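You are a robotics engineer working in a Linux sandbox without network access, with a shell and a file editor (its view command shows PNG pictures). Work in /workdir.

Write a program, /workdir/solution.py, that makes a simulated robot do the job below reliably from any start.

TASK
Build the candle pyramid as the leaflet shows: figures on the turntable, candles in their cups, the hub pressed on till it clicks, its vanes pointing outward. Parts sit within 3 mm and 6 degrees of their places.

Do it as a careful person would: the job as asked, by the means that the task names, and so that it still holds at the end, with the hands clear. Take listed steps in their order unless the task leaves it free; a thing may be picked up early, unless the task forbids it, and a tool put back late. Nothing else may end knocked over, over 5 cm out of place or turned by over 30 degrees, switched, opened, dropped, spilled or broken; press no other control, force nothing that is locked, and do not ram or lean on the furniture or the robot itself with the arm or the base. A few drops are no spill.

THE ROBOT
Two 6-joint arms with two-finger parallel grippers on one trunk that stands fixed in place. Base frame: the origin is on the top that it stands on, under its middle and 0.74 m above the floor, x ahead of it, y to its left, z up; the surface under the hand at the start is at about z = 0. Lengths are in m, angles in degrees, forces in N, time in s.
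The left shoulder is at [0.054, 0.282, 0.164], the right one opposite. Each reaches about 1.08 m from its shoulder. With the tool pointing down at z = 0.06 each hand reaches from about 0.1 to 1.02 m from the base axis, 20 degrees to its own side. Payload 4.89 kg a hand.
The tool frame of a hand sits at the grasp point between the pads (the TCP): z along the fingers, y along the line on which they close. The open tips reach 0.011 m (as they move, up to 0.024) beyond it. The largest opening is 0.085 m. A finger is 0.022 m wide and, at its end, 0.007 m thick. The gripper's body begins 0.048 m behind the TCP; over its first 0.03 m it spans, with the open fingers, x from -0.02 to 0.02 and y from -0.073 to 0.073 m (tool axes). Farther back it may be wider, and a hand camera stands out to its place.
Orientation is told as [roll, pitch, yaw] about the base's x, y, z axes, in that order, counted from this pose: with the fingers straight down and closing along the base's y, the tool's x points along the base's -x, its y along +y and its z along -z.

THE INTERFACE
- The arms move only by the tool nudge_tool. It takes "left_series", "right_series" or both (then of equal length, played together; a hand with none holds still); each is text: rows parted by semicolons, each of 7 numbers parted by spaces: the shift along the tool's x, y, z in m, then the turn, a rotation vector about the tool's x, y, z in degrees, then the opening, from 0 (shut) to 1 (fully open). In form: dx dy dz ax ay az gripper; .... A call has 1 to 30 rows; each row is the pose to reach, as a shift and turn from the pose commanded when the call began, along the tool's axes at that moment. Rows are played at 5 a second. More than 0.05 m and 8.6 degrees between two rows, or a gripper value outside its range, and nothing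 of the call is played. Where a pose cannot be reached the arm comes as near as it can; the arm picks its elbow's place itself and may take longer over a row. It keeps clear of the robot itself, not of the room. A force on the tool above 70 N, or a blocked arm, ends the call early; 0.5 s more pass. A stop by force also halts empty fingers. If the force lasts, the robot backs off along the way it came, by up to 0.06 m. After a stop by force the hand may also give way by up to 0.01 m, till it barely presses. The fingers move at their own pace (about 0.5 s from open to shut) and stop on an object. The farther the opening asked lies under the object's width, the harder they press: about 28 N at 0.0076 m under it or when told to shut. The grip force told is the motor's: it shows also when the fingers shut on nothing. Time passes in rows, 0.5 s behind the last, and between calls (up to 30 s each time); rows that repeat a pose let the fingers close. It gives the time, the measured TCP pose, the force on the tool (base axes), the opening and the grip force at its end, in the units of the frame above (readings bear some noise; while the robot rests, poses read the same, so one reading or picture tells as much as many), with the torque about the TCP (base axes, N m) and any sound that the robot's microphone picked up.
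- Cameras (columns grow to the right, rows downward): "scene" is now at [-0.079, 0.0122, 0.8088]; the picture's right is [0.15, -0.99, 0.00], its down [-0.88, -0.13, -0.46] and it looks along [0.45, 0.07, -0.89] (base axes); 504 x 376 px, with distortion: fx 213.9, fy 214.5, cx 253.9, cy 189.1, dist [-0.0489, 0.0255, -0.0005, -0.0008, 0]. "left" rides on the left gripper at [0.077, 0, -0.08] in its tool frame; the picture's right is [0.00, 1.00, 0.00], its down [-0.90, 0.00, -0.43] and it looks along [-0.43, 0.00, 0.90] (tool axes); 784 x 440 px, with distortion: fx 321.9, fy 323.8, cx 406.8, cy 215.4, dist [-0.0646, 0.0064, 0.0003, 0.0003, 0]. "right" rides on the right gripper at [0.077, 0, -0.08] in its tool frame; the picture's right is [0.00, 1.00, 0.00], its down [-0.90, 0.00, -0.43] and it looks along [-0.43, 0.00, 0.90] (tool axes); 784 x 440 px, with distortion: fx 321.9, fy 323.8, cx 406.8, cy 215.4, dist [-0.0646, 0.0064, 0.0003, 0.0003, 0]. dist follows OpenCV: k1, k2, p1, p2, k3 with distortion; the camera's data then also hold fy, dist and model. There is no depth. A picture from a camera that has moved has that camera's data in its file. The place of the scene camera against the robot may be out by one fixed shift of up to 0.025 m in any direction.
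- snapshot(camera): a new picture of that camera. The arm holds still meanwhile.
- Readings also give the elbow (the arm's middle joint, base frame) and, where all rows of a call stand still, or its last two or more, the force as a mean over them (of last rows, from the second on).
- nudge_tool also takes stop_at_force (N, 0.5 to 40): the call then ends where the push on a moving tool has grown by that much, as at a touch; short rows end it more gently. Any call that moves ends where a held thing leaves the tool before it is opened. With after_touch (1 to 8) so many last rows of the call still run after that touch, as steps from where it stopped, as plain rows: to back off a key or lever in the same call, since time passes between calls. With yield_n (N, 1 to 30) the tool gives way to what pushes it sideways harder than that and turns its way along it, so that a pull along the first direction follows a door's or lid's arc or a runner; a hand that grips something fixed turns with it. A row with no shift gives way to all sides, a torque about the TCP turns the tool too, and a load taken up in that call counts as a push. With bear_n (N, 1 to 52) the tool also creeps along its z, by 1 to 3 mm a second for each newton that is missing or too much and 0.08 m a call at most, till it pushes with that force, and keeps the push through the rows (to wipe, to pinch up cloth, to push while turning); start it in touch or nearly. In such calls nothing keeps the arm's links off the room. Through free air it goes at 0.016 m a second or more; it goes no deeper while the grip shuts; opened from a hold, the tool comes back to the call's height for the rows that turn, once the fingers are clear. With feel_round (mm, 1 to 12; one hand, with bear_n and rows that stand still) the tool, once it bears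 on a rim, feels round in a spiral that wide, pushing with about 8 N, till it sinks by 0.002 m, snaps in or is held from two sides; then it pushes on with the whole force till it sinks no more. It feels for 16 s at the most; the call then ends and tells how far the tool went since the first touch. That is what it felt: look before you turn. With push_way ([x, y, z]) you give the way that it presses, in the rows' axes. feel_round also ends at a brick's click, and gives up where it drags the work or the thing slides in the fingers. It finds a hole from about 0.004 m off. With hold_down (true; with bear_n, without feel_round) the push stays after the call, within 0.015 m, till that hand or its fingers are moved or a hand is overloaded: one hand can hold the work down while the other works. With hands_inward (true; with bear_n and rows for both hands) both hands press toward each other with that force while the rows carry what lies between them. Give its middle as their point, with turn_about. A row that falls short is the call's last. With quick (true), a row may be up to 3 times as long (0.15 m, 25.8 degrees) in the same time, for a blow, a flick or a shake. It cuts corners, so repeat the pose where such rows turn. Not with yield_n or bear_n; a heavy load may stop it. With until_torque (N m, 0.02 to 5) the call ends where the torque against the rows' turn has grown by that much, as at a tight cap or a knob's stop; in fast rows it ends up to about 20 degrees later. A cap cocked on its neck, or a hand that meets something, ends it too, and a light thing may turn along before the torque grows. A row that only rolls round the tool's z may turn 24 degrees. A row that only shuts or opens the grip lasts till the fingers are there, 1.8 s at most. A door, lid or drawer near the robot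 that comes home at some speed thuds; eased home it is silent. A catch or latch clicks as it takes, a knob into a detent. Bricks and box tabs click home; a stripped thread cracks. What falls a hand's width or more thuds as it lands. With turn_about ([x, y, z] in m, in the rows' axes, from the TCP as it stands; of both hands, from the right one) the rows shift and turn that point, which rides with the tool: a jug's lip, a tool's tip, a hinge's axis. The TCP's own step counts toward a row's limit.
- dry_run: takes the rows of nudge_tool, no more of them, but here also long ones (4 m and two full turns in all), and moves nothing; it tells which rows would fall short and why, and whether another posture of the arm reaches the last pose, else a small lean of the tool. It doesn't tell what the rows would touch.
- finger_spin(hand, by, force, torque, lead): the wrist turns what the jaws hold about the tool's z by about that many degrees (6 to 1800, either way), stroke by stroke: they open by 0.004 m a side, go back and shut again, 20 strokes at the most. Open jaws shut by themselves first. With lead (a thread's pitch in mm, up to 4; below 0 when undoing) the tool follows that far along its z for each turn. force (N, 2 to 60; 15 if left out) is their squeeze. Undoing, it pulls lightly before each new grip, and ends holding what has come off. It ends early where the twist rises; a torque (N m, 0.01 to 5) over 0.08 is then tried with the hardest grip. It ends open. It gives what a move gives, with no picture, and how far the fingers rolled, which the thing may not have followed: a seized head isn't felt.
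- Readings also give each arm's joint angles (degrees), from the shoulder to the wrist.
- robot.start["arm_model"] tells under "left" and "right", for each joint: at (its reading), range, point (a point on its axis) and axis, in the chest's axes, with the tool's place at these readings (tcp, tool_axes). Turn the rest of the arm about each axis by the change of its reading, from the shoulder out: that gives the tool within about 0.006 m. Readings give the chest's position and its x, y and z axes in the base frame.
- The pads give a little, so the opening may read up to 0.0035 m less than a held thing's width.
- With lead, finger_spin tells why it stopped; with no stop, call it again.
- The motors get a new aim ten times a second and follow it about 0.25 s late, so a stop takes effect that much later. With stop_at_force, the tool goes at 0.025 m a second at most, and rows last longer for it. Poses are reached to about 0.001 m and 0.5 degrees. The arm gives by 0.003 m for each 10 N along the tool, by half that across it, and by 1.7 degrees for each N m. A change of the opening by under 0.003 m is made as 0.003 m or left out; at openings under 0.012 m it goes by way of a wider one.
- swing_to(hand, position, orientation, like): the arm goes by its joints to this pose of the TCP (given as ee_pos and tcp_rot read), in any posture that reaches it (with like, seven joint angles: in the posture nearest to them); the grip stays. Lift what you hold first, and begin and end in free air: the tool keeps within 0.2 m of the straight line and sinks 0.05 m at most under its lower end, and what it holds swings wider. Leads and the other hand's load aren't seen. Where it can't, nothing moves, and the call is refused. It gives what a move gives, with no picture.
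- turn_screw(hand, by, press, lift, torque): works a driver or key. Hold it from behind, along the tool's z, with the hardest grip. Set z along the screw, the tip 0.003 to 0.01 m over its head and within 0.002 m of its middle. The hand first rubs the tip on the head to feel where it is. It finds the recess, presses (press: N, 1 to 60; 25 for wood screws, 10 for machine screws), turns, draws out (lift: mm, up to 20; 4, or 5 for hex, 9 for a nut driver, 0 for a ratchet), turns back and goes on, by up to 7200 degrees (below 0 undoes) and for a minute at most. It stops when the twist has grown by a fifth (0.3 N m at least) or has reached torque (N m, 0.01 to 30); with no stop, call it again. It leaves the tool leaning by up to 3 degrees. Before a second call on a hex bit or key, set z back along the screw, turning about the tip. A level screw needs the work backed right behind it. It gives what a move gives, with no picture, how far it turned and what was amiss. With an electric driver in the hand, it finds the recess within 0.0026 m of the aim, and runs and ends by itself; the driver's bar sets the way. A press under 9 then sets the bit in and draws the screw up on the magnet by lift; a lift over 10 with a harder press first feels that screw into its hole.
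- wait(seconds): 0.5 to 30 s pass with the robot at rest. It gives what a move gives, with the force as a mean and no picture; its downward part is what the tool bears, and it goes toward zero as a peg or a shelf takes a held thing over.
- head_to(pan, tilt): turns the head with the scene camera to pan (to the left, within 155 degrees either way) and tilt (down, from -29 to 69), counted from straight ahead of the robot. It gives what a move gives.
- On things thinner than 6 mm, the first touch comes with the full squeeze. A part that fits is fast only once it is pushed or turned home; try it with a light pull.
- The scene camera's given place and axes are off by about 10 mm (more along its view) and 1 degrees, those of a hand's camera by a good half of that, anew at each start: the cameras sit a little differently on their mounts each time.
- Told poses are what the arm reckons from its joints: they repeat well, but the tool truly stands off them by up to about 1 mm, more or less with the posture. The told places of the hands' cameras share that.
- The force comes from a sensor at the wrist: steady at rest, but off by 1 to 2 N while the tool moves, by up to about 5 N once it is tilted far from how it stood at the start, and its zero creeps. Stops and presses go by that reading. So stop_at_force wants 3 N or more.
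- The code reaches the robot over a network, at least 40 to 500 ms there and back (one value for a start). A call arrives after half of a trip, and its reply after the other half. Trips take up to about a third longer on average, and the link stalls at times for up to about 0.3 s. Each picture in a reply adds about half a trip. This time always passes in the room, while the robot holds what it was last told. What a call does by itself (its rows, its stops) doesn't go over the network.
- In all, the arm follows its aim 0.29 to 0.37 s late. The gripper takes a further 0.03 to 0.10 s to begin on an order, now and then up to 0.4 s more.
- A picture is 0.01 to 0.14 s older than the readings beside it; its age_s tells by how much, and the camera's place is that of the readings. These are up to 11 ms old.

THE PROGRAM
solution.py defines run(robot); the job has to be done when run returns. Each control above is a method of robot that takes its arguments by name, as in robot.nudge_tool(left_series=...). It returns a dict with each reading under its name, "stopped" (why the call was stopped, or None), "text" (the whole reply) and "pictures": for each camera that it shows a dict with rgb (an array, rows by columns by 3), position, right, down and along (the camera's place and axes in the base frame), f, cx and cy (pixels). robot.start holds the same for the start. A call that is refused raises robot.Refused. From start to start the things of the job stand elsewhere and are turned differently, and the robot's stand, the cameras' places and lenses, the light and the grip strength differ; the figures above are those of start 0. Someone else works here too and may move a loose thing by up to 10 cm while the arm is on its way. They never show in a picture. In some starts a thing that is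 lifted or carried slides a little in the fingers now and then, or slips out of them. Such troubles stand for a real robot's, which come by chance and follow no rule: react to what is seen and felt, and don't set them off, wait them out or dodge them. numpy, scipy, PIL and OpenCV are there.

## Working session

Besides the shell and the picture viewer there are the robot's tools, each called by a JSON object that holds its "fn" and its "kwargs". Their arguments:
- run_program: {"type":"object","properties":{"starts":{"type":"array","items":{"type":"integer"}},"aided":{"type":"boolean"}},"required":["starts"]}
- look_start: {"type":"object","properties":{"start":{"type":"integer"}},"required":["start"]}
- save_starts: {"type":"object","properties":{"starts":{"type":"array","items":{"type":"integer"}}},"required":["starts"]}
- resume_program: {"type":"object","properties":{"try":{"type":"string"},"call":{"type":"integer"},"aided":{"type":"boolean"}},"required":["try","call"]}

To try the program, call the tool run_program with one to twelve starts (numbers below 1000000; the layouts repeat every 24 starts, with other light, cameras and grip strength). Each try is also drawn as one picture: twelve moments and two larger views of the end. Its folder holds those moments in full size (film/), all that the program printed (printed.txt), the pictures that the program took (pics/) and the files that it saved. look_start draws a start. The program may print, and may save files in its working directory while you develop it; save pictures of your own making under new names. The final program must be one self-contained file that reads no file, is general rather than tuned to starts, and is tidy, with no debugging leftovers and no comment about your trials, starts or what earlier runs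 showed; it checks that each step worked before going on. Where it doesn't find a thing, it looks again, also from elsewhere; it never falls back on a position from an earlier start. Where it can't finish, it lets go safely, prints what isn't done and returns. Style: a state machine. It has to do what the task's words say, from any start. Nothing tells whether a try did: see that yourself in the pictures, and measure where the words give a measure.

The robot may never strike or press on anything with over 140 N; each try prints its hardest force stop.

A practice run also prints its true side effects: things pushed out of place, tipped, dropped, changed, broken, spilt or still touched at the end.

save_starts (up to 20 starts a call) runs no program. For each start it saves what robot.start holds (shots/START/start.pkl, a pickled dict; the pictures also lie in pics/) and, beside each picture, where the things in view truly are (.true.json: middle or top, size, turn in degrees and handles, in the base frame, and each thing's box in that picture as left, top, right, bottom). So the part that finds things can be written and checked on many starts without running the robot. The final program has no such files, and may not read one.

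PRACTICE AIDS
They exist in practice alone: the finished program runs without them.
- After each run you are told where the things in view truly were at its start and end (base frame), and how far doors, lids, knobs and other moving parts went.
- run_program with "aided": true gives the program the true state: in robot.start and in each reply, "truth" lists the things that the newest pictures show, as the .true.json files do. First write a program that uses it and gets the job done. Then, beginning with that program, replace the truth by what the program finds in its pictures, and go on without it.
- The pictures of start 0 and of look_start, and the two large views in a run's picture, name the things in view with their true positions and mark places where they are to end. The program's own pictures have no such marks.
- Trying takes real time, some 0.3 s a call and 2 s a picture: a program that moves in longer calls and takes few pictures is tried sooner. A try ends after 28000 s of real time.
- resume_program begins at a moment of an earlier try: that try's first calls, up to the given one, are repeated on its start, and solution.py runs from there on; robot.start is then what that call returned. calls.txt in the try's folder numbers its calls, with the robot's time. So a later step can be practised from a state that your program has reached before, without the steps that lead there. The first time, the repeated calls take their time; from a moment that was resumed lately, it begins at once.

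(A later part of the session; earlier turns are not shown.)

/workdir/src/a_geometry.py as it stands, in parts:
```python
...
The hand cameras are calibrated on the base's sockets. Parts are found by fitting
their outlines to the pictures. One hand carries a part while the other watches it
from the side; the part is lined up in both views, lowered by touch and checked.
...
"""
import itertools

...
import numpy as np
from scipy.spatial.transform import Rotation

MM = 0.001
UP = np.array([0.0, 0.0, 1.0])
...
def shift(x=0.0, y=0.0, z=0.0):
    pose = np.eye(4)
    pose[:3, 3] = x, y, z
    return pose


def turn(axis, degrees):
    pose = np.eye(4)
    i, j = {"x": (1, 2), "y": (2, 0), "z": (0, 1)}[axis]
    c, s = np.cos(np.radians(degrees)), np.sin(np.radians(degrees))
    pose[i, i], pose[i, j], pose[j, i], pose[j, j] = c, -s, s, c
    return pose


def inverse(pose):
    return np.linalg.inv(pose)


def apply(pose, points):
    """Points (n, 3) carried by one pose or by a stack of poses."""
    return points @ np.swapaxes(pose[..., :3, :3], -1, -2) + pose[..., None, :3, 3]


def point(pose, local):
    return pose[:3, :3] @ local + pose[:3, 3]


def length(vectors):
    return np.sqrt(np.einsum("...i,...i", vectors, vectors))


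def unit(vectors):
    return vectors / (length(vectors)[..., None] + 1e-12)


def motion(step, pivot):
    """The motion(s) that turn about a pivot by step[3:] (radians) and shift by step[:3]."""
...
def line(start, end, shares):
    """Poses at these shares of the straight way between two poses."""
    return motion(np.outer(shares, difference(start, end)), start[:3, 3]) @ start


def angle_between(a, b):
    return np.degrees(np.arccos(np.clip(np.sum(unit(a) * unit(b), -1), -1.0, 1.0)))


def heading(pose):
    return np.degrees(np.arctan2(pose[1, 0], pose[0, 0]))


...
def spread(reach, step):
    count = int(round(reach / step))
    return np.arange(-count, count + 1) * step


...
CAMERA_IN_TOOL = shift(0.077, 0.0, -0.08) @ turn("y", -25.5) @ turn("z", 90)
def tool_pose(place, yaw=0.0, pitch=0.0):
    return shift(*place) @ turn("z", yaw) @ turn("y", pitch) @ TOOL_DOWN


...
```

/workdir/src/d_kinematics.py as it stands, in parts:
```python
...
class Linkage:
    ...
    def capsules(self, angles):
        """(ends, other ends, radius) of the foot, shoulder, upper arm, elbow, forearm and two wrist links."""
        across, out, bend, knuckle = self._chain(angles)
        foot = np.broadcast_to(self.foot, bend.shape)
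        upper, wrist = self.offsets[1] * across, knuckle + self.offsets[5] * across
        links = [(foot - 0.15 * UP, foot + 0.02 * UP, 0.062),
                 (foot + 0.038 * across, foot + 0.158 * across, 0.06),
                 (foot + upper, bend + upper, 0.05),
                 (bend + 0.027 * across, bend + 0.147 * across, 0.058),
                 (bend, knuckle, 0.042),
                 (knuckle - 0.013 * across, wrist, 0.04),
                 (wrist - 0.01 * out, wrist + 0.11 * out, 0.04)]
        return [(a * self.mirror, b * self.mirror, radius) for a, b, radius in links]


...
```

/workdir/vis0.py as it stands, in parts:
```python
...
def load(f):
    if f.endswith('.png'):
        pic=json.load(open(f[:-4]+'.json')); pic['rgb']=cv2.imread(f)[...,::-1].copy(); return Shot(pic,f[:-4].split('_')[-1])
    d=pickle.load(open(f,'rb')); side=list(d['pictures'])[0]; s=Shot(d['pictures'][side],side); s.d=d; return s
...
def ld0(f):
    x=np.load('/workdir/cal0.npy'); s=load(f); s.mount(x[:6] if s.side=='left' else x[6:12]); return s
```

View /workdir/v/m.png

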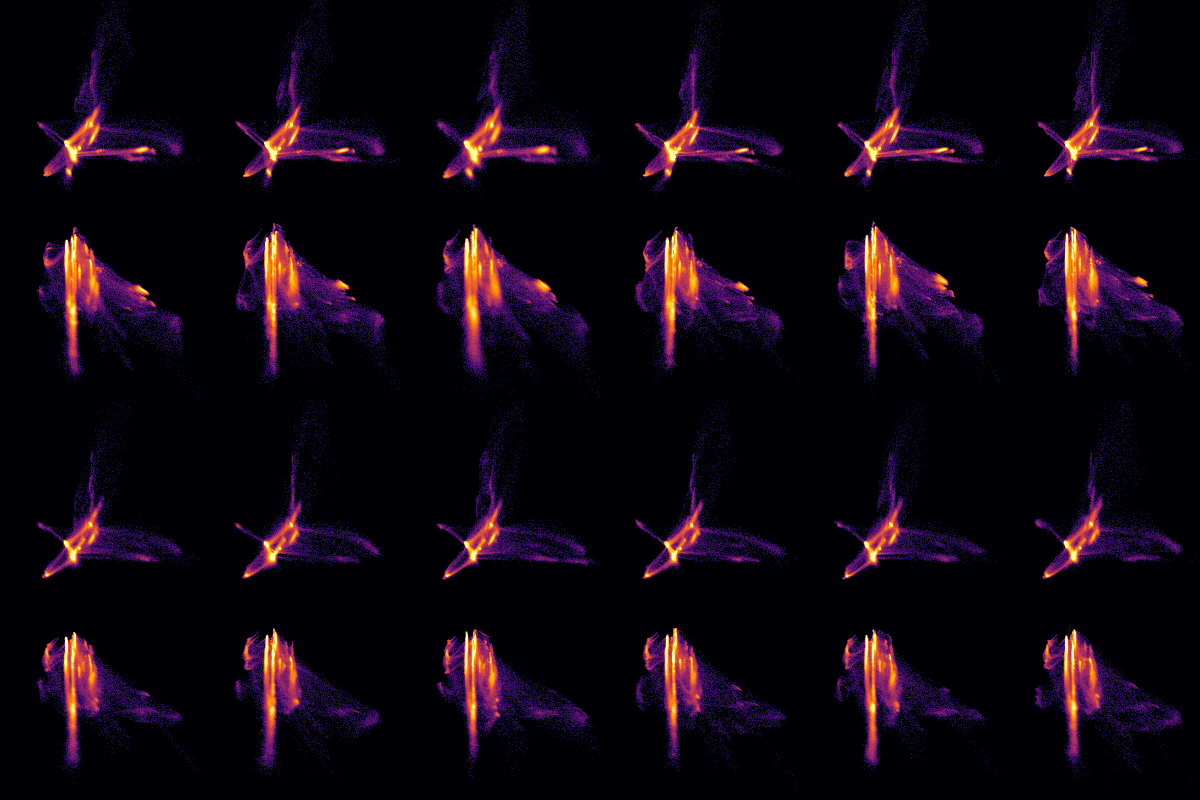

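```bash
cd /workdir && sed -i 's/^from scipy.spatial.transform import Rotation/from scipy.spatial import ConvexHull\nfrom scipy.spatial.transform import Rotation/' src/a_geometry.py && sed -i 's/(bend + 0.027 \* across, bend + 0.147 \* across, 0.058)/(bend, bend + 0.147 * across, 0.06)/' src/d_kinematics.py && cat > src/b_shapes.py <<'E'

# ---------------------------------------------------------------- shapes of the parts

class Solid:
    """A convex piece of one colour, given by its corners in millimetres."""

    def __init__(self, colour, corners):
        hull = ConvexHull(np.array(corners, float) * MM)
        self.colour = colour
        self.corners = hull.points[hull.vertices]
        self.planes = np.unique(hull.equations.round(6), axis=0)
        self.low, self.high = self.corners.min(0), self.corners.max(0)
        self.middle = (self.low + self.high) / 2
        self.volume, self.area = hull.volume, hull.area

    def crossing(self, origins, rays):
        """How far along each ray it enters the solid; infinite where it misses."""
        depth = origins @ self.planes[:, :3].T + self.planes[:, 3] + 0.15 * MM
        rate = rays @ self.planes[:, :3].T + 1e-12
        enter = np.where(rate < 0, -depth / rate, 0.0).max(1)
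        leave = np.where(rate > 0, -depth / rate, np.inf).min(1)
        return np.where(enter < leave, enter, np.inf)


def circle(radius, z, x=0.0, y=0.0):
    count = int(np.clip(2 * radius, 16, 64))
    angles = np.arange(count) * 2 * np.pi / count
    radius *= 1 + (np.pi / count) ** 2 / 4
    return np.c_[x + radius * np.cos(angles), y + radius * np.sin(angles), np.full(count, z)]


def lathe(colour, profile, x=0.0, y=0.0):
    """A turned solid from (height, radius) pairs."""
    return Solid(colour, np.concatenate([circle(radius, z, x, y) for z, radius in profile]))


def drum(colour, radius, low, high, x=0.0, y=0.0):
    return lathe(colour, [(low, radius), (high, radius)], x, y)


def brick(colour, *ranges):
    return Solid(colour, list(itertools.product(*ranges)))


class Kind:
    """What a thing looks like. The first solid is the one that is looked for first.

    rims are edges on flat faces, anticlockwise as seen from outside; turns tells in how
    many ways it is the same when turned about its z axis (0: round); stands are the poses
    in which it is handed out.
    """

    def __init__(self, name, count, solids, rims=(), turns=0, stands=(shift(),)):
        self.name, self.count, self.solids, self.turns, self.stands = name, count, solids, turns, list(stands)
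        self.rims = [np.array(rim) * MM for rim in rims]
        self.corners = np.concatenate([solid.corners for solid in solids])
        self.middle = (self.corners.min(0) + self.corners.max(0)) / 2
        self.radius = length(self.corners - self.middle).max()


CUPS = [(x, y) for x in (55.15, -55.15) for y in (55.15, -55.15)]
SOCKETS = [(72.0, 0.0), (-72.0, 0.0)]
PEGS = [(0.0, -33.0), (0.0, 33.0)]
VANE_HOLE = np.array([[21.0, 3.5, 24.0], [14.0, 3.5, 24.0], [14.0, -3.5, 24.0], [21.0, -3.5, 24.0]])
BLADE = np.array([[x, side * y, z] for x, y in ((36, 7.5), (92, 19.3), (98, 17.5), (102, 12.0))
                  for side in (-1, 1) for z in (-1, 1)])

BASE = Kind("base", 1,
            [lathe("walnut", [(0, 96), (13, 96), (16, 93)]), drum("brass", 10.1, 16, 34)]
            + [drum("brass", 10.6, 16, 29, *at) for at in CUPS]
            + [drum("wood", 11.1, 16, 32, *at) for at in SOCKETS],
            [circle(radius, 34) for radius in (10.1, 2.8)]
            + [circle(radius, 29, *at) for at in CUPS for radius in (10.6, 6.9)]
            + [circle(radius, 32, *at) for at in SOCKETS for radius in (11.1, 4.8)], turns=2)
TURNTABLE = Kind("turntable", 1,
                 [drum("white", 52, 22, 28), lathe("wood", [(28, 7), (110, 7), (117, 3)]),
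                  lathe("steel", [(0, 2), (2, 3), (22, 3)]), lathe("steel", [(117, 3), (195, 3), (200, 1.2)])]
                 + [drum("wood", 2.3, 28, 38, *at) for at in PEGS],
                 turns=2, stands=[shift(z=0.008), shift()])
SNOWMAN = Kind("snowman", 1,
               [lathe("white", [(0, 8), (4, 11), (11, 12.5), (17, 11), (22, 7)]),
                lathe("white", [(23, 6), (26, 8), (29, 8.5), (34, 6.5)]), drum("red", 8, 21, 24),
                drum("black", 9, 34, 36), drum("black", 5.8, 36, 45)])
FIR = Kind("fir", 1,
           [lathe("green", [(12.5, 13), (27, 7.5)]), lathe("green", [(27, 11), (40, 5)]),
            lathe("green", [(40, 7.7), (56, 0.5)]), drum("wood", 9, 0, 12.5)])
POST = Kind("post", 2,
            [lathe("wood", [(42, 6.8), (85, 7.8), (128, 6.8)]), drum("wood", 8, 14, 30), drum("wood", 8, 141, 158),
             lathe("wood", [(30, 6.5), (36, 8.2), (42, 6.5)]), lathe("wood", [(128, 6.5), (134, 8.2), (141, 6.5)]),
             lathe("wood", [(0, 3.5), (2, 4.5), (14, 4.5)]), lathe("wood", [(158, 4.5), (168, 4.5), (170, 3.5)])],
            stands=[shift(z=0.008)])
CROSSBAR = Kind("crossbar", 1,
                [brick("walnut", (-72, 72), (-10, 10), (0, 12))] + [drum("walnut", 12.5, 0, 12, x) for x in (-72, 0, 72)],
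                [circle(radius, 12, x) for x, radius in ((-72, 4.9), (0, 3.4), (72, 4.9))], turns=2)
CANDLE = Kind("candle", 4, [lathe("red", [(0, 5.3), (2.5, 6.8), (66, 6.8), (72, 2)])], stands=[shift(z=0.008)])
HUB = Kind("hub", 1, [drum("red", 26, 0, 24)], [apply(turn("z", 60 * k), VANE_HOLE) for k in range(6)], turns=6)
VANE = Kind("vane", 6,
            [Solid("wood", apply(turn("x", 31), BLADE) + [0, 0, 18]), brick("wood", (-4, 42), (-4, 4), (12, 24)),
             brick("wood", (-3.2, 3.2), (-3.2, 3.2), (0, 12))],
            turns=1, stands=[shift(z=0.015) @ turn("y", 16)])
BLOCK = Kind("block", 1, [brick("board", (-40, 40), (-40, 40), (0, 20))], turns=4)
LONG_RACK = Kind("long rack", 1, [brick("board", (-140, 140), (-25, 25), (0, 20))], turns=2)
VANE_RACK = Kind("vane rack", 2, [brick("board", (-85, 85), (-30, 30), (0, 20))], turns=2)


class Thing:
    def __init__(self, kind, pose):
        self.kind, self.pose = kind, pose

    @property
    def middle(self):
        return point(self.pose, self.kind.middle)

    @property
    def frame(self):
        """The axes in which its uncertainty is told."""
        return shift(*self.pose[:3, 3])

E
cat > src/c_vision.py <<'E'

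# ---------------------------------------------------------------- vision

# Log red/green, log blue/green and log brightness against the table's: middles and spreads.
COLOURS = {
    "table": ((0.0, 0.0, -0.2), (0.05, 0.06, 0.9)),
    "white": ((0.09, 0.11, 0.2), (0.06, 0.08, 0.7)),
    "steel": ((0.07, 0.09, -0.3), (0.1, 0.12, 1.2)),
    "black": ((0.09, 0.11, -2.0), (0.15, 0.15, 1.0)),
    "wood": ((0.34, -0.22, -0.15), (0.16, 0.2, 0.8)),
    "board": ((0.37, -0.27, -0.4), (0.12, 0.16, 1.0)),
    "walnut": ((0.38, -0.1, -1.0), (0.17, 0.13, 0.8)),
    "brass": ((0.33, -0.9, -0.4), (0.25, 0.55, 1.5)),
    "red": ((1.2, 0.03, -1.2), (0.6, 0.25, 1.2)),
    "green": ((-0.35, -0.18, -1.1), (0.25, 0.2, 0.9)),
}


def tints(rgb):
    logs = np.log(rgb + 6.0)
    return np.stack([logs[..., 0] - logs[..., 1], logs[..., 2] - logs[..., 1], logs[..., 1]], -1)


def table_tint(rgb):
    """The colour of the table, which fills the greenest part of a picture from above."""
    pixels = tints(rgb[rgb[..., 1] > 60].astype(np.float32))
    greenness = pixels[:, 0] + pixels[:, 1]
    return np.median(pixels[greenness < np.percentile(greenness, 40)], 0)


def camera_pose(picture):
    pose = shift(*picture["position"])
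    left, _, right = np.linalg.svd(np.array([picture["right"], picture["down"], picture["along"]]).T)
    pose[:3, :3] = left @ right
    return pose


def sample(image, pixels):
    return cv2.remap(image, pixels.astype(np.float32), None, cv2.INTER_CUBIC, borderMode=cv2.BORDER_REPLICATE)


class Shot:
    """One picture of a hand camera, and the hands as they stood when it was taken."""

    def __init__(self, picture, mount, table, hands):
        self.told = camera_pose(picture)
        self.pose = self.told @ mount
        self.hands = hands
        self.focal, self.centre = np.array([picture["f"], picture["fy"]]), np.array([picture["cx"], picture["cy"]])
        self.distortion = np.array(picture["dist"], float)
        self.image = cv2.GaussianBlur(picture["rgb"].astype(np.float32), (0, 0), 0.7)
        self.size = np.array(self.image.shape[1::-1])
        colours = tints(self.image) - table
        self.likeness = {name: 1 / (1 + length((colours - np.float32(middle)) / np.float32(width)) ** 4)
                         for name, (middle, width) in COLOURS.items()}
        dark = (self.likeness["black"] > 0.4).astype(np.uint8)
        self.open_view = 1.0 - cv2.dilate(cv2.erode(dark, np.ones((13, 13))), np.ones((19, 19)))

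    @property
    def frame(self):
        return self.pose

    def local(self, points):
        return (points - self.pose[:3, 3]) @ self.pose[:3, :3]

    def project(self, points):
        local = self.local(points)
        depth = np.maximum(local[..., 2], 0.002)
        x, y = local[..., 0] / depth, local[..., 1] / depth
        k1, k2, p1, p2, k3 = self.distortion
        r = x * x + y * y
        gain = 1 + r * (k1 + r * (k2 + r * k3)) + 2 * (p1 * y + p2 * x)
        return np.stack([x * gain + p2 * r, y * gain + p1 * r], -1) * self.focal + self.centre

    def shows(self, pixels):
        return ((pixels > 3) & (pixels < self.size - 4)).all(-1)

    def trace(self, pose, loop):
        """Evenly spaced points of a closed loop on a thing, each with a second point just ahead."""
        closed = np.r_[loop, loop[:1]]
        ends = np.r_[0.0, np.cumsum(length(np.diff(self.project(apply(pose, closed)).clip(-500, 1300), axis=0)))]
        count = int(np.clip(ends[-1] / 2.5, 8, 160))
        places = np.interp((np.arange(count) + 0.5) / count * ends[-1], ends, np.arange(len(closed)))
        index = np.minimum(places.astype(int), len(loop) - 1)
        sides = closed[index + 1] - closed[index]
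        points = closed[index] + (places - index)[:, None] * sides
        return np.stack([points, points + 1e-4 * unit(sides)], 1)

    def loops(self, thing):
        """The outlines of a thing's solids and the rims that face the camera, with their colours."""
        eye = point(inverse(thing.pose), self.pose[:3, 3])
        for solid in thing.kind.solids:
            local = self.local(apply(thing.pose, solid.corners))
            if local[:, 2].min() > 0.02:
                flat = (local[:, :2] / local[:, 2:]).astype(np.float32)
                yield solid.corners[cv2.convexHull(flat, clockwise=True, returnPoints=False).ravel()], solid.colour
        for rim in thing.kind.rims:
            if unit(np.cross(rim[1] - rim[0], rim[2] - rim[1])) @ unit(eye - rim[0]) > 0.2:
                yield rim, ""


def hidden(eyes, points, things):
    """Which points cannot be seen from an eye because of these things."""
    result = np.zeros(len(points), bool)
    rays = points - eyes
    for thing in things:
        share = np.clip(np.sum((thing.middle - eyes) * rays, -1) / np.sum(rays * rays, -1), 0.0, 1.0)
        near = ~result & (length(eyes + share[:, None] * rays - thing.middle) < thing.kind.radius)
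        if near.any():
            origins, local = apply(inverse(thing.pose), (points - rays)[near]), rays[near] @ thing.pose[:3, :3]
            result[near] = np.min([solid.crossing(origins, local) for solid in thing.kind.solids], 0) < 1
    return result


class Edges:
    """The edges that one picture shows along the outline of a thing."""

    def __init__(self, shot, thing, others, reach):
        self.shot, self.thing = shot, thing
        self.points, self.normals, colours = self._outline(others)
        self.found, self.weights, self.agreement = np.zeros((0, 2)), np.zeros(0), np.zeros(0)
        if len(self.points):
            self._search(colours, reach)

    def _outline(self, others):
        shot, pose = self.shot, self.thing.pose
        traces = [(shot.trace(pose, loop), colour) for loop, colour in shot.loops(self.thing)]
        pairs = np.concatenate([trace for trace, _ in traces] + [np.zeros((0, 2, 3))])
        colours = np.array([colour for trace, colour in traces for _ in trace], str)
        points, pixels = pairs[:, 0], shot.project(apply(pose, pairs))
        eye = point(inverse(pose), shot.pose[:3, 3])
        keep = shot.shows(pixels[:, 0])
        for solid in self.thing.kind.solids:
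            keep &= solid.crossing(eye, points - eye) > np.where(colours == solid.colour, 9.0, 1.0)
        blockers = [other for other in list(others) + shot.hands if other is not self.thing]
        keep[keep] = ~hidden(shot.pose[:3, 3], apply(pose, points[keep]), blockers)
        normals = unit(pixels[:, 1] - pixels[:, 0]) @ np.array([[0.0, 1.0], [-1.0, 0.0]])
        return points[keep], normals[keep], colours[keep]

    def _search(self, colours, reach):
        pixels = self.shot.project(apply(self.thing.pose, self.points))
        steps = spread(reach + 2, 0.5)
        lines = pixels[:, None] + steps[:, None] * self.normals[:, None]
        slope = length(np.gradient(sample(self.shot.image, lines), 0.5, axis=1))
        like = np.ones(slope.shape)
        for colour in set(colours) - {""}:
            like[colours == colour] = sample(self.shot.likeness[colour], lines[colours == colour])
        before, peak, after, inner, outer = slope[:, 3:-5], slope[:, 4:-4], slope[:, 5:-3], like[:, :-8], like[:, 8:]
        steps = steps[4:-4]
        strength = np.clip((peak - 3) / 12, 0, 1) * (peak >= before) * (peak >= after)
        merit = strength * np.sqrt(peak) * (0.3 + inner) * (1.6 - outer) / (1 + (steps / reach) ** 2)
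        best = np.arange(len(pixels)), merit.argmax(1)
        bend = np.minimum(before[best] - 2 * peak[best] + after[best], -1e-6)
        offsets = steps[best[1]] + np.clip(0.25 * (before[best] - after[best]) / bend, -0.5, 0.5)
        self.found = pixels + offsets[:, None] * self.normals
        self.weights = strength[best] * (0.3 + 0.7 * inner[best])
        self.agreement = np.minimum(2 * strength[best], 1) * np.minimum(2 * inner[best], 1) / (1 + (offsets / 1.2) ** 4)

    def equations(self, movers, tolerance):
        """Weighted rows and misses of the least-squares problem for small motions of the movers."""
        places = apply(self.thing.pose, self.points)
        pixels = self.shot.project(places + np.r_[np.zeros((1, 3)), 1e-5 * np.eye(3)][:, None])
        misses = np.sum((self.found - pixels[0]) * self.normals, 1)
        slopes = np.sum((pixels[1:] - pixels[0]) * self.normals, 2).T / 1e-5
        rows = np.zeros((len(places), len(movers), 6))
        for index, members in enumerate(movers):
            for member, sign in ((self.thing, 1.0), (self.shot, -1.0)):
                if member in members:
                    axes, pivot = member.frame[:3, :3], member.frame[:3, 3]
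                    rows[:, index] = sign * np.c_[slopes @ axes, np.cross(places - pivot, slopes) @ axes]
        weights = np.sqrt(np.abs(self.weights) / (1 + (misses / tolerance) ** 2))
        return rows.reshape(-1, 6 * len(movers)) * weights[:, None], misses * weights


def doubt(across, up, tilt, spin):
    """How far something may be from where it is believed to be: millimetres and degrees."""
    return np.r_[np.array([across, across, up]) * MM, np.radians([tilt, tilt, spin])]


class Fit:
    """Moves things and cameras until the outlines lie on the edges in the pictures.

    freedoms are pairs of a list of things or shots that move as one, and their doubt.
    """

    def __init__(self, freedoms):
        self.movers = [members for members, _ in freedoms]
        self.doubts = np.concatenate([doubts for _, doubts in freedoms])
        self.moved = np.zeros(len(self.doubts))

    def solve(self, edges, tolerance):
        for _ in range(3):
            rows, misses = map(np.concatenate, zip(*(each.equations(self.movers, tolerance) for each in edges)))
            rows *= self.doubts
            change = np.linalg.solve(rows.T @ rows + np.eye(len(self.doubts)), rows.T @ misses - self.moved)
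            self.moved += change
            for members, step in zip(self.movers, (change * self.doubts).reshape(-1, 6)):
                for member in members:
                    member.pose = member.frame @ motion(step, np.zeros(3)) @ inverse(member.frame) @ member.pose

    def run(self, things, shots, others, reaches=(5, 3, 1.5)):
        for reach in reaches:
            edges = [Edges(shot, thing, others, reach) for shot in shots for thing in things]
            self.solve(edges, reach / 3)
        return edges


def agreement(thing, shots, others):
    """The share of a thing's visible outline that the pictures bear out."""
    scores = np.concatenate([Edges(shot, thing, others, 2).agreement for shot in shots])
    return scores.sum() / (len(scores) + 10)

E
cat > build.sh <<'E'
#!/bin/bash
cd /workdir
cat src/[a-z]_*.py > ${1:-lib.py}
E
chmod +x build.sh && ./build.sh && cat > dv.py <<'E'
import pickle,glob,time,sys
from lib import *
import lib
np.set_printoptions(suppress=True,precision=4,linewidth=200)
def mount0(side):
    x=np.load('/workdir/cal0.npy'); m=x[:6] if side=='left' else x[6:12]
    return motion(m,np.zeros(3))
def raw(f):
    d=pickle.load(open(f,'rb')); side=list(d['pictures'])[0]; return d,side,d['pictures'][side]
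_T={}
def ld(f,mount=None,table=None):
    d,side,p=raw(f)
    if mount is None: mount=mount0(side)
    if table is None:
        if side not in _T: _T[side]=table_tint(raw(sorted(glob.glob(f'/workdir/runs/005_start0/base_{side}*.pkl'))[0])[2]['rgb'])
        table=_T[side]
    s=Shot(p,mount,table,[]); s.rgb=p['rgb']; s.d=d; s.side=side; return s
def save(im,f='/workdir/v/m.png'): cv2.imwrite(f,np.ascontiguousarray(im[...,::-1]))
def hs(l):
    h=max(i.shape[0] for i in l); return np.hstack([np.pad(i,((0,h-i.shape[0]),(0,4),(0,0))) for i in l])
def vs(l):
    h=max(i.shape[1] for i in l); return np.vstack([np.pad(i,((0,4),(0,h-i.shape[1]),(0,0))) for i in l])
def overlay(shot,things,others=(),scale=3,box=None,pad=15,found=True,size=None):
    E=[Edges(shot,t,others,2) for t in things]
    P=[shot.project(apply(e.thing.pose,e.points)) for e in E]
    A=np.concatenate(P+[np.zeros((0,2))])
    if box is None: box=[*np.maximum(A.min(0)-pad,0).astype(int),*np.minimum(A.max(0)+pad,shot.size).astype(int)] if len(A) else [0,0,*shot.size]
    if size: scale=min(size[0]/(box[2]-box[0]),size[1]/(box[3]-box[1]))
    rgb=getattr(shot,'rgb',None)
    if rgb is None: rgb=shot.image.clip(0,255).astype(np.uint8)
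    im=cv2.resize(rgb[box[1]:box[3],box[0]:box[2]],None,fx=scale,fy=scale,interpolation=cv2.INTER_CUBIC)
    f=lambda p:tuple(int(round(v)) for v in (p-box[:2]+0.5)*scale-0.5)
    for e,p in zip(E,P):
        for a,b,w,g in zip(p,e.found,e.weights,e.agreement):
            cv2.circle(im,f(a),1 if scale>2 else 0,(0,255,255) if g>0.5 else (255,0,255),-1)
    return np.ascontiguousarray(im[::-1,::-1])
def pp(T):
    return f"[{T[0,3]*1e3:.1f} {T[1,3]*1e3:.1f} {T[2,3]*1e3:.1f}] yaw {heading(T):.1f} tilt {angle_between(T[:3,2],UP):.1f}"
def ortho(s,o,ax,ay,w,h,res,step=0.01):
    X,Y=np.meshgrid(np.arange(-w,w,res),np.arange(h[1],h[0],-res))
    uv=s.project(np.array(o)+X[...,None]*np.array(ax)+Y[...,None]*np.array(ay))
    im=sample(s.rgb,uv).copy(); ov=im.copy()
    for k in np.arange(-int(w/step),int(w/step)+1):
        u=int(round((k*step+w)/res)); cv2.line(ov,(u,0),(u,9999),(0,255,255),1); cv2.putText(im,str(int(round(k*step*1000))),(u+1,10),0,0.33,(255,255,0))
    for k in np.arange(int(h[0]/step),int(h[1]/step)+1):
        v=int(round((h[1]-k*step)/res)); cv2.line(ov,(0,v),(9999,v),(0,255,255),1); cv2.putText(im,str(int(round(k*step*1000))),(1,v-1),0,0.33,(255,255,0))
    return cv2.addWeighted(im,0.85,ov,0.15,0)
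E
cat > t.py <<'E'
from dv import *
import re
print(open('runs/006_start0/solution.py').read()); print(open('runs/007_start0/solution.py').read())
shots=[ld(f) for f in sorted(glob.glob('runs/005_start0/base_*.pkl'))]
B=Thing(BASE,shift(0.281,0.045)@turn('z',9))
t=time.time(); Fit([([B],doubt(5,1,0.1,5))]).run([B],shots,[]); print(time.time()-t,pp(B.pose),[round(agreement(B,[s],[]),2) for s in shots])
save(hs([overlay(shots[i],[B],size=(750,750)) for i in (1,7)]))
E
python t.py
```

```text
import sys; sys.path.insert(0,'/workdir')
from devlib import *
def run(robot):
    L=Hand(robot,'left'); R=Hand(robot,'right')
    L.go([0.40,0.30,0.36]); R.go([0.35,-0.35,0.36])
    def show(H,O,name,p,a,drop,dist,z=0.30):
        sg=1 if H is L else -1
        H.go([p[0],p[1],0.36],a,0.9 if name=='hub' else 0.5); H.go([p[0],p[1],p[2]+0.02]); H.go(p,hold=1); H.go(g=0,hold=3); H.say(name)
        H.go([p[0],p[1],p[2]+0.04],step=0.01); H.go([p[0],p[1],0.42])
        Q=np.array([0.36,0.0,0.36])
        H.go(Q,[-90*sg,0],hold=1)
        oa=[90*sg,-64.5]
        O.go(view(Q-[0,0,drop],dist+0.1,ypr(*oa)),oa,hold=2);O.snap(name+'_far')
        O.go(view(Q-[0,0,drop],dist,ypr(*oa)),oa,hold=2); O.snap(name+'_a'); H.snap(name+'_own')
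        H.go(Q,[0,0],hold=2); O.snap(name+'_b')
        if drop<0.06:
            O.go(view(Q-[0,0,drop],dist+0.02,ypr(*oa)),oa,hold=2)
            H.go(Q-[0,0,0.02],[-90*sg,-55],hold=2); O.snap(name+'_c')
        O.go(view(Q+[0,0,0.04],dist+0.12,ypr(*oa)),oa,hold=2)
        if name=='candle':
            for y in (0,90,-90):
                H.go(Q,[y,0],hold=2); O.snap(f'hand{y}')
        H.go([p[0],p[1],0.42],a); H.go([p[0],p[1],p[2]+0.03]); H.go(p,step=0.005,stop_at_force=6); H.say('back'); H.go(g=0.9 if name=='hub' else 0.5,hold=2); H.go([p[0],p[1],0.36])
    show(L,R,'tt',[0.26,0.225,0.195],[0,0],0.11,0.2)
    show(L,R,'post',[0.403,0.387,0.175],[-74,0],0.1,0.18)
    show(L,R,'candle',[0.44,0.254,0.07],[16,0],0.04,0.15)
    show(L,R,'snow',[0.237,0.323,0.032],[-110,0],0.03,0.15)
    show(L,R,'fir',[0.176,0.497,0.034],[-130,0],0.03,0.15)
    L.go([0.40,0.30,0.36],[0,0]); R.go([0.35,-0.35,0.36],[0,0])
    show(R,L,'bar',[0.353,-0.367,0.027],[-53,0],0.03,0.2)
    show(R,L,'hub',[0.2178,-0.4085,0.027],[90,0],0.03,0.16)
    c,s=np.cos(np.radians(-22)),np.sin(np.radians(-22))
    show(R,L,'vane',[0.519-0.03*c,-0.153-0.03*s,0.05],[-22,16],0.03,0.19)

import sys; sys.path.insert(0,'/workdir')
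from devlib import *
def run(robot):
    L=Hand(robot,'left'); R=Hand(robot,'right')
    L.go([0.40,0.30,0.36]); R.go([0.35,-0.35,0.36])
    def show(H,O,name,p,a,drop,dist,z=0.30):
        sg=1 if H is L else -1
        H.go([p[0],p[1],0.36],a,0.9 if name=='hub' else 0.5); H.go([p[0],p[1],p[2]+0.02]); H.go(p,hold=1); H.go(g=0,hold=3); H.say(name)
        H.go([p[0],p[1],p[2]+0.04],step=0.01); H.go([p[0],p[1],0.42])
        Q=np.array([0.36,0.0,0.36])
        H.go(Q,[-90*sg,0],hold=1)
        oa=[90*sg,-64.5]
        O.go(view(Q-[0,0,drop],dist+0.1,ypr(*oa)),oa,hold=2);O.snap(name+'_far')
        O.go(view(Q-[0,0,drop],dist,ypr(*oa)),oa,hold=2); O.snap(name+'_a'); H.snap(name+'_own')
        H.go(Q,[0,0],hold=2); O.snap(name+'_b')
        if drop<0.06:
            O.go(view(Q-[0,0,drop],dist+0.02,ypr(*oa)),oa,hold=2)
            H.go(Q-[0,0,0.02],[-90*sg,-55],hold=2); O.snap(name+'_c')
        O.go(view(Q+[0,0,0.04],dist+0.12,ypr(*oa)),oa,hold=2)
        if name=='candle':
            for y in (0,90,-90):
                H.go(Q,[y,0],hold=2); O.snap(f'hand{y}')
        H.go([p[0],p[1],0.42],a); H.go([p[0],p[1],p[2]+0.03]); H.go(p,step=0.005,stop_at_force=6); H.say('back'); H.go(g=0.9 if name=='hub' else 0.5,hold=2); H.go([p[0],p[1],0.36])
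    show(L,R,'tt',[0.26,0.225,0.195],[0,0],0.185,0.19)
    R.go([0.35,-0.35,0.36],[0,0])
    def look(H,name,t,d,a):
        p=view(t,d,ypr(*a)); H.go([p[0],p[1],0.33],a); H.go(p,hold=2); H.snap(name); H.go([p[0],p[1],0.33])
    look(L,'tip',[0.26,0.225,0.19],0.14,[-150,-64.5])
    look(L,'snow',[0.237,0.323,0.025],0.16,[-150,-25])
    look(L,'fir',[0.176,0.497,0.03],0.17,[-150,-50])
    L.go([0.40,0.30,0.36],[0,0]); R.go([0.35,-0.35,0.36],[0,0])
    show(R,L,'bar',[0.353,-0.367,0.027],[-53,0],0.03,0.2)
    show(R,L,'hub',[0.2178,-0.4085,0.027],[90,0],0.03,0.16)
    c,s=np.cos(np.radians(-22)),np.sin(np.radians(-22))
    show(R,L,'vane',[0.519-0.03*c,-0.153-0.03*s,0.05],[-22,16],0.03,0.19)

0.39353132247924805 [280.7 44.3 -0.4] yaw 9.6 tilt 0.0 [np.float64(0.82), np.float64(0.83), np.float64(0.82), np.float64(0.88), np.float64(0.82), np.float64(0.82), np.float64(0.84), np.float64(0.84), np.float64(0.84), np.float64(0.8), np.float64(0.83), np.float64(0.83), np.float64(0.81), np.float64(0.68), np.float64(0.74), np.float64(0.61), np.float64(0.88), np.float64(0.79)]
```

View /workdir/v/m.png

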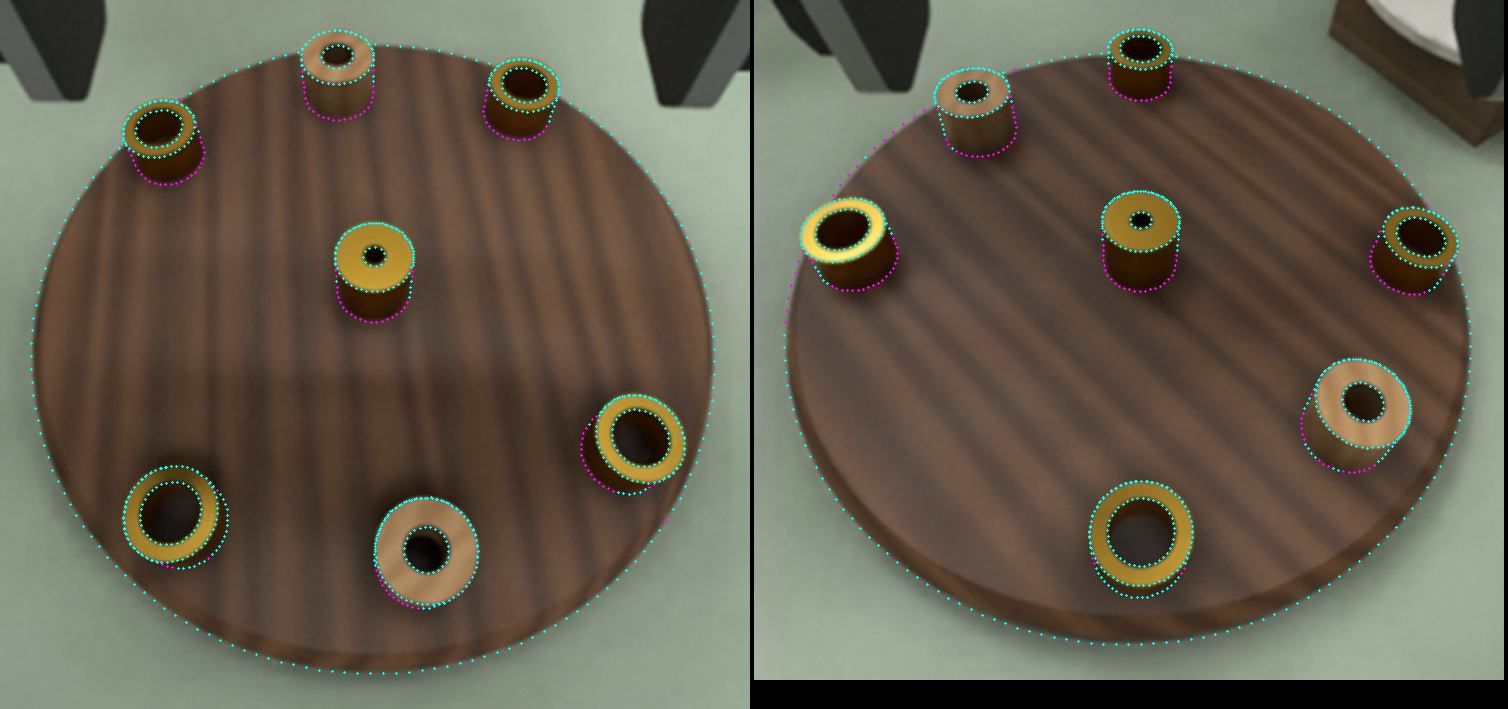

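```bash
cd /workdir && python - <<'E'
s=open('src/b_shapes.py').read()
s=s.replace('''class Thing:
''','''@functools.lru_cache(None)
def hand_kind(width):
    """The gripper as bricks in its tool frame, opened by whole millimetres. The first four are the fingers."""
    half = width / 2
    tip = np.sqrt(57.15 ** 2 - (half - 5) ** 2) - 33
    fingers = [(11, half, half + 7.5, tip - 5, tip), (11, half, half + 14, tip - 37, tip - 5),
               (14, half, half + 24, tip - 37, tip - 27), (19.5, half, half + 34, tip - 52, tip - 35),
               (19.5, min(half, 12), min(half + 52, 73), -80, tip - 52)]
    body = [(-20, 20, 70, -80, -46), (-34, 34, 44, -100, -78), (-39, 39, 39, -200, -100),
            (-55, -30, 18, -125, -82), (60, 102, 20, -122, -72), (30, 90, 20, -155, -110)]
    return Kind("hand", 2, [brick("black", (-x, x), (side * near, side * far), (low, high))
                            for x, near, far, low, high in fingers for side in (-1, 1)]
                + [brick("black", (back, front), (-y, y), (low, high)) for back, front, y, low, high in body])


class Thing:
''')
open('src/b_shapes.py','w').write(s)
s=open('src/a_geometry.py').read().replace('import itertools','import functools\nimport itertools');open('src/a_geometry.py','w').write(s)
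E
./build.sh; cat > t.py <<'E'
from dv import *
ims=[]
for f,y,p,z in (('hand0',0,0,.36),('hand90',90,0,.36),('candle_far',-90,0,.36),('candle_c',-90,-55,.34)):
    s=ld(f'runs/006_start0/{f}.pkl'); H=Thing(hand_kind(14),tool_pose([0.36,0,z],y,p))
    ims.append(overlay(s,[H],box=[200,100,620,440],scale=1.8))
s=ld('runs/006_start0/candle_own.pkl'); ims.append(overlay(s,[Thing(hand_kind(14),s.told@inverse(CAMERA_IN_TOOL))],box=[0,140,784,440],scale=0.96))
s=ld('runs/005_start0/base_right_10.pkl'); ims.append(overlay(s,[Thing(hand_kind(85),s.told@inverse(CAMERA_IN_TOOL))],box=[0,140,784,440],scale=0.96))
save(vs([hs(ims[:2]),hs(ims[2:4]),hs(ims[4:])]))
E
python t.py
```

```text
(no output)
```

View /workdir/v/m.png

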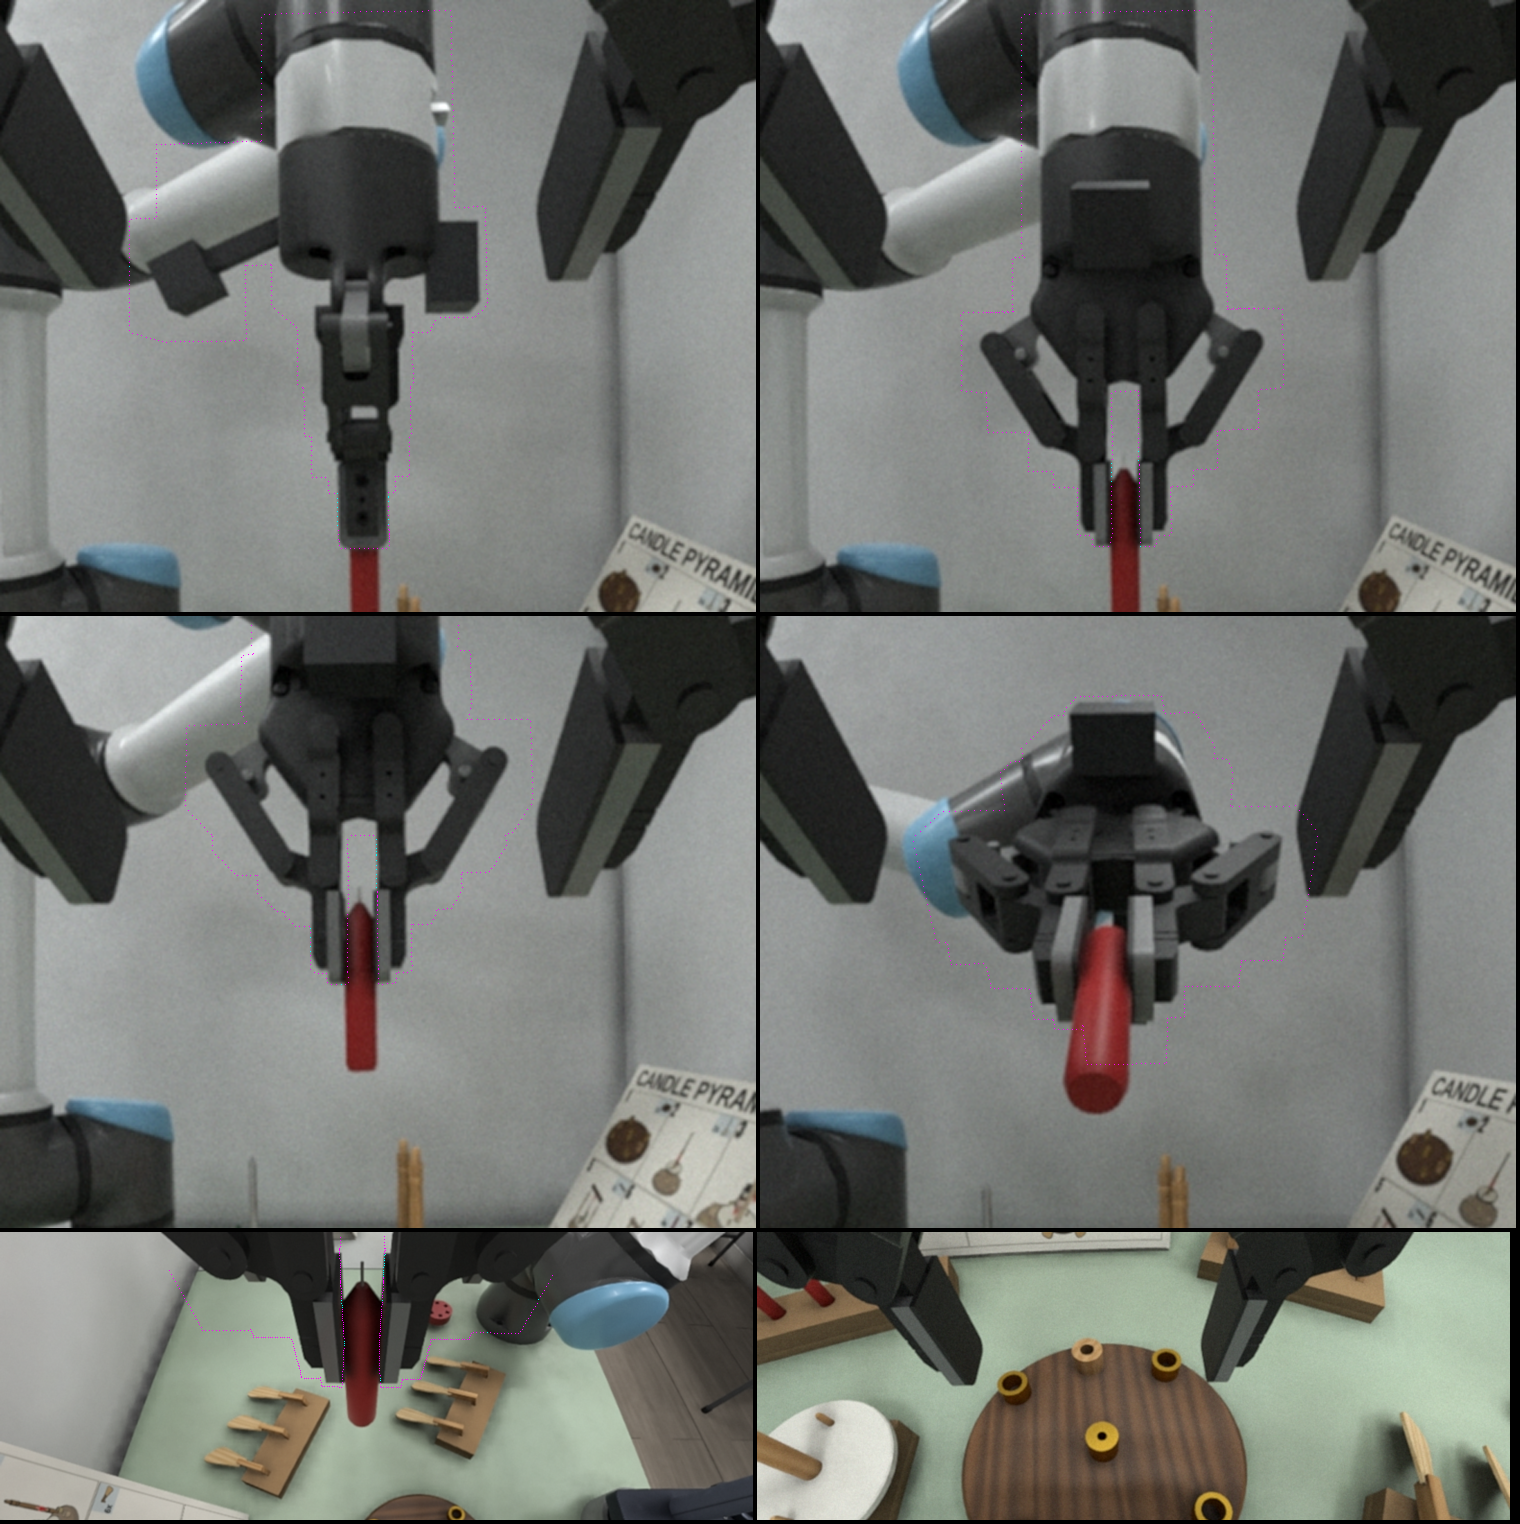

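```bash
cd /workdir && python - <<'E'
s=open('src/b_shapes.py').read()
s=s.replace("np.where(enter < leave, enter, np.inf)","np.where((0 < enter) & (enter < leave), enter, np.inf)")
s=s.replace("""               (14, half, half + 24, tip - 37, tip - 27), (19.5, half, half + 34, tip - 52, tip - 35),
               (19.5, min(half, 12), min(half + 52, 73), -80, tip - 52)]""","""               (17, half, half + 32, tip - 54, tip - 37), (19.5, min(half, 12), min(half + 52, 73), -80, tip - 54)]""")
s=s.replace("(-20, 20, 70, -80, -46)","(-20, 20, 70, -80, -48)").replace("(60, 102, 20, -122, -72), (30, 90, 20, -155, -110)","(62, 102, 20, -120, -78), (30, 80, 20, -130, -96)")
open('src/b_shapes.py','w').write(s)
E
./build.sh; cat > t.py <<'E'
from dv import *
ims=[]
def held(f,kind,zf,w,yaw=-90,mount=None,free=doubt(3,3,2,20),spin=0):
    s=ld(f,mount); s.hands=[Thing(hand_kind(w),tool_pose([0.36,0,0.36],yaw))]
    T=Thing(kind,shift(0.36,0,0.36-zf)@turn('z',spin)); d=free.copy(); d[1]=1e-5; d[3]=1e-5
    Fit([([T],d)]).run([T],[s],[],(8,5,3,2,1.5)); print(f,pp(T.pose),agreement(T,[s],[])); return s,T
def show(s,T,w,h,res,ax=0):
    im=ortho(s,T.pose[:3,3],[1,0,0],T.pose[:3,2],w,h,res)
    e=Edges(s,T,[],2); P=apply(T.pose,e.points); c=s.pose[:3,3]; P=c+(P-c)*((T.pose[1,3]-c[1])/(P[:,1]-c[1]))[:,None]-T.pose[:3,3]
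    z=P[:,2]/T.pose[2,2]; x=P[:,0]-z*T.pose[0,2]
    for a,b in zip(x,z): cv2.circle(im,(int(round((a+w)/res)),int(round((h[1]-b)/res))),0,(255,0,255),-1)
    return im
s,T=held('runs/006_start0/post_a.pkl',POST,0.167,16); ims+=[show(s,T,0.013,(-0.005,0.09),1e-4),show(s,T,0.013,(0.08,0.175),1e-4)]
s,T=held('runs/006_start0/candle_a.pkl',CANDLE,0.062,14); ims.append(show(s,T,0.013,(-0.005,0.085),1e-4))
s,T=held('runs/010_start14/fir_a.pkl',FIR,0.03,28,mount=shift(0,0.0,0.006)); ims.append(show(s,T,0.018,(-0.005,0.06),1e-4))
s=ld('runs/007_start0/snow.pkl'); s2=ld('runs/004_start0/snow0.pkl'); T=Thing(SNOWMAN,shift(0.237,0.323)); Fit([([T],doubt(3,0.01,0.01,1))]).run([T],[s,s2],[]); print(pp(T.pose))
ims.append(vs([overlay(s,[T],size=(400,500),pad=6),overlay(s2,[T],size=(400,450),pad=6)]))
save(hs(ims))
E
python t.py
```

```text
runs/006_start0/post_a.pkl [360.8 -0.0 192.9] yaw 6.3 tilt 0.4 0.8021712515245939
runs/006_start0/candle_a.pkl [359.9 0.0 298.1] yaw -10.7 tilt 0.9 0.7610823806367032
runs/010_start14/fir_a.pkl [358.8 -0.0 327.0] yaw 13.3 tilt 0.4 0.482027937936724
[237.1 323.1 -0.0] yaw 0.0 tilt 0.0
```

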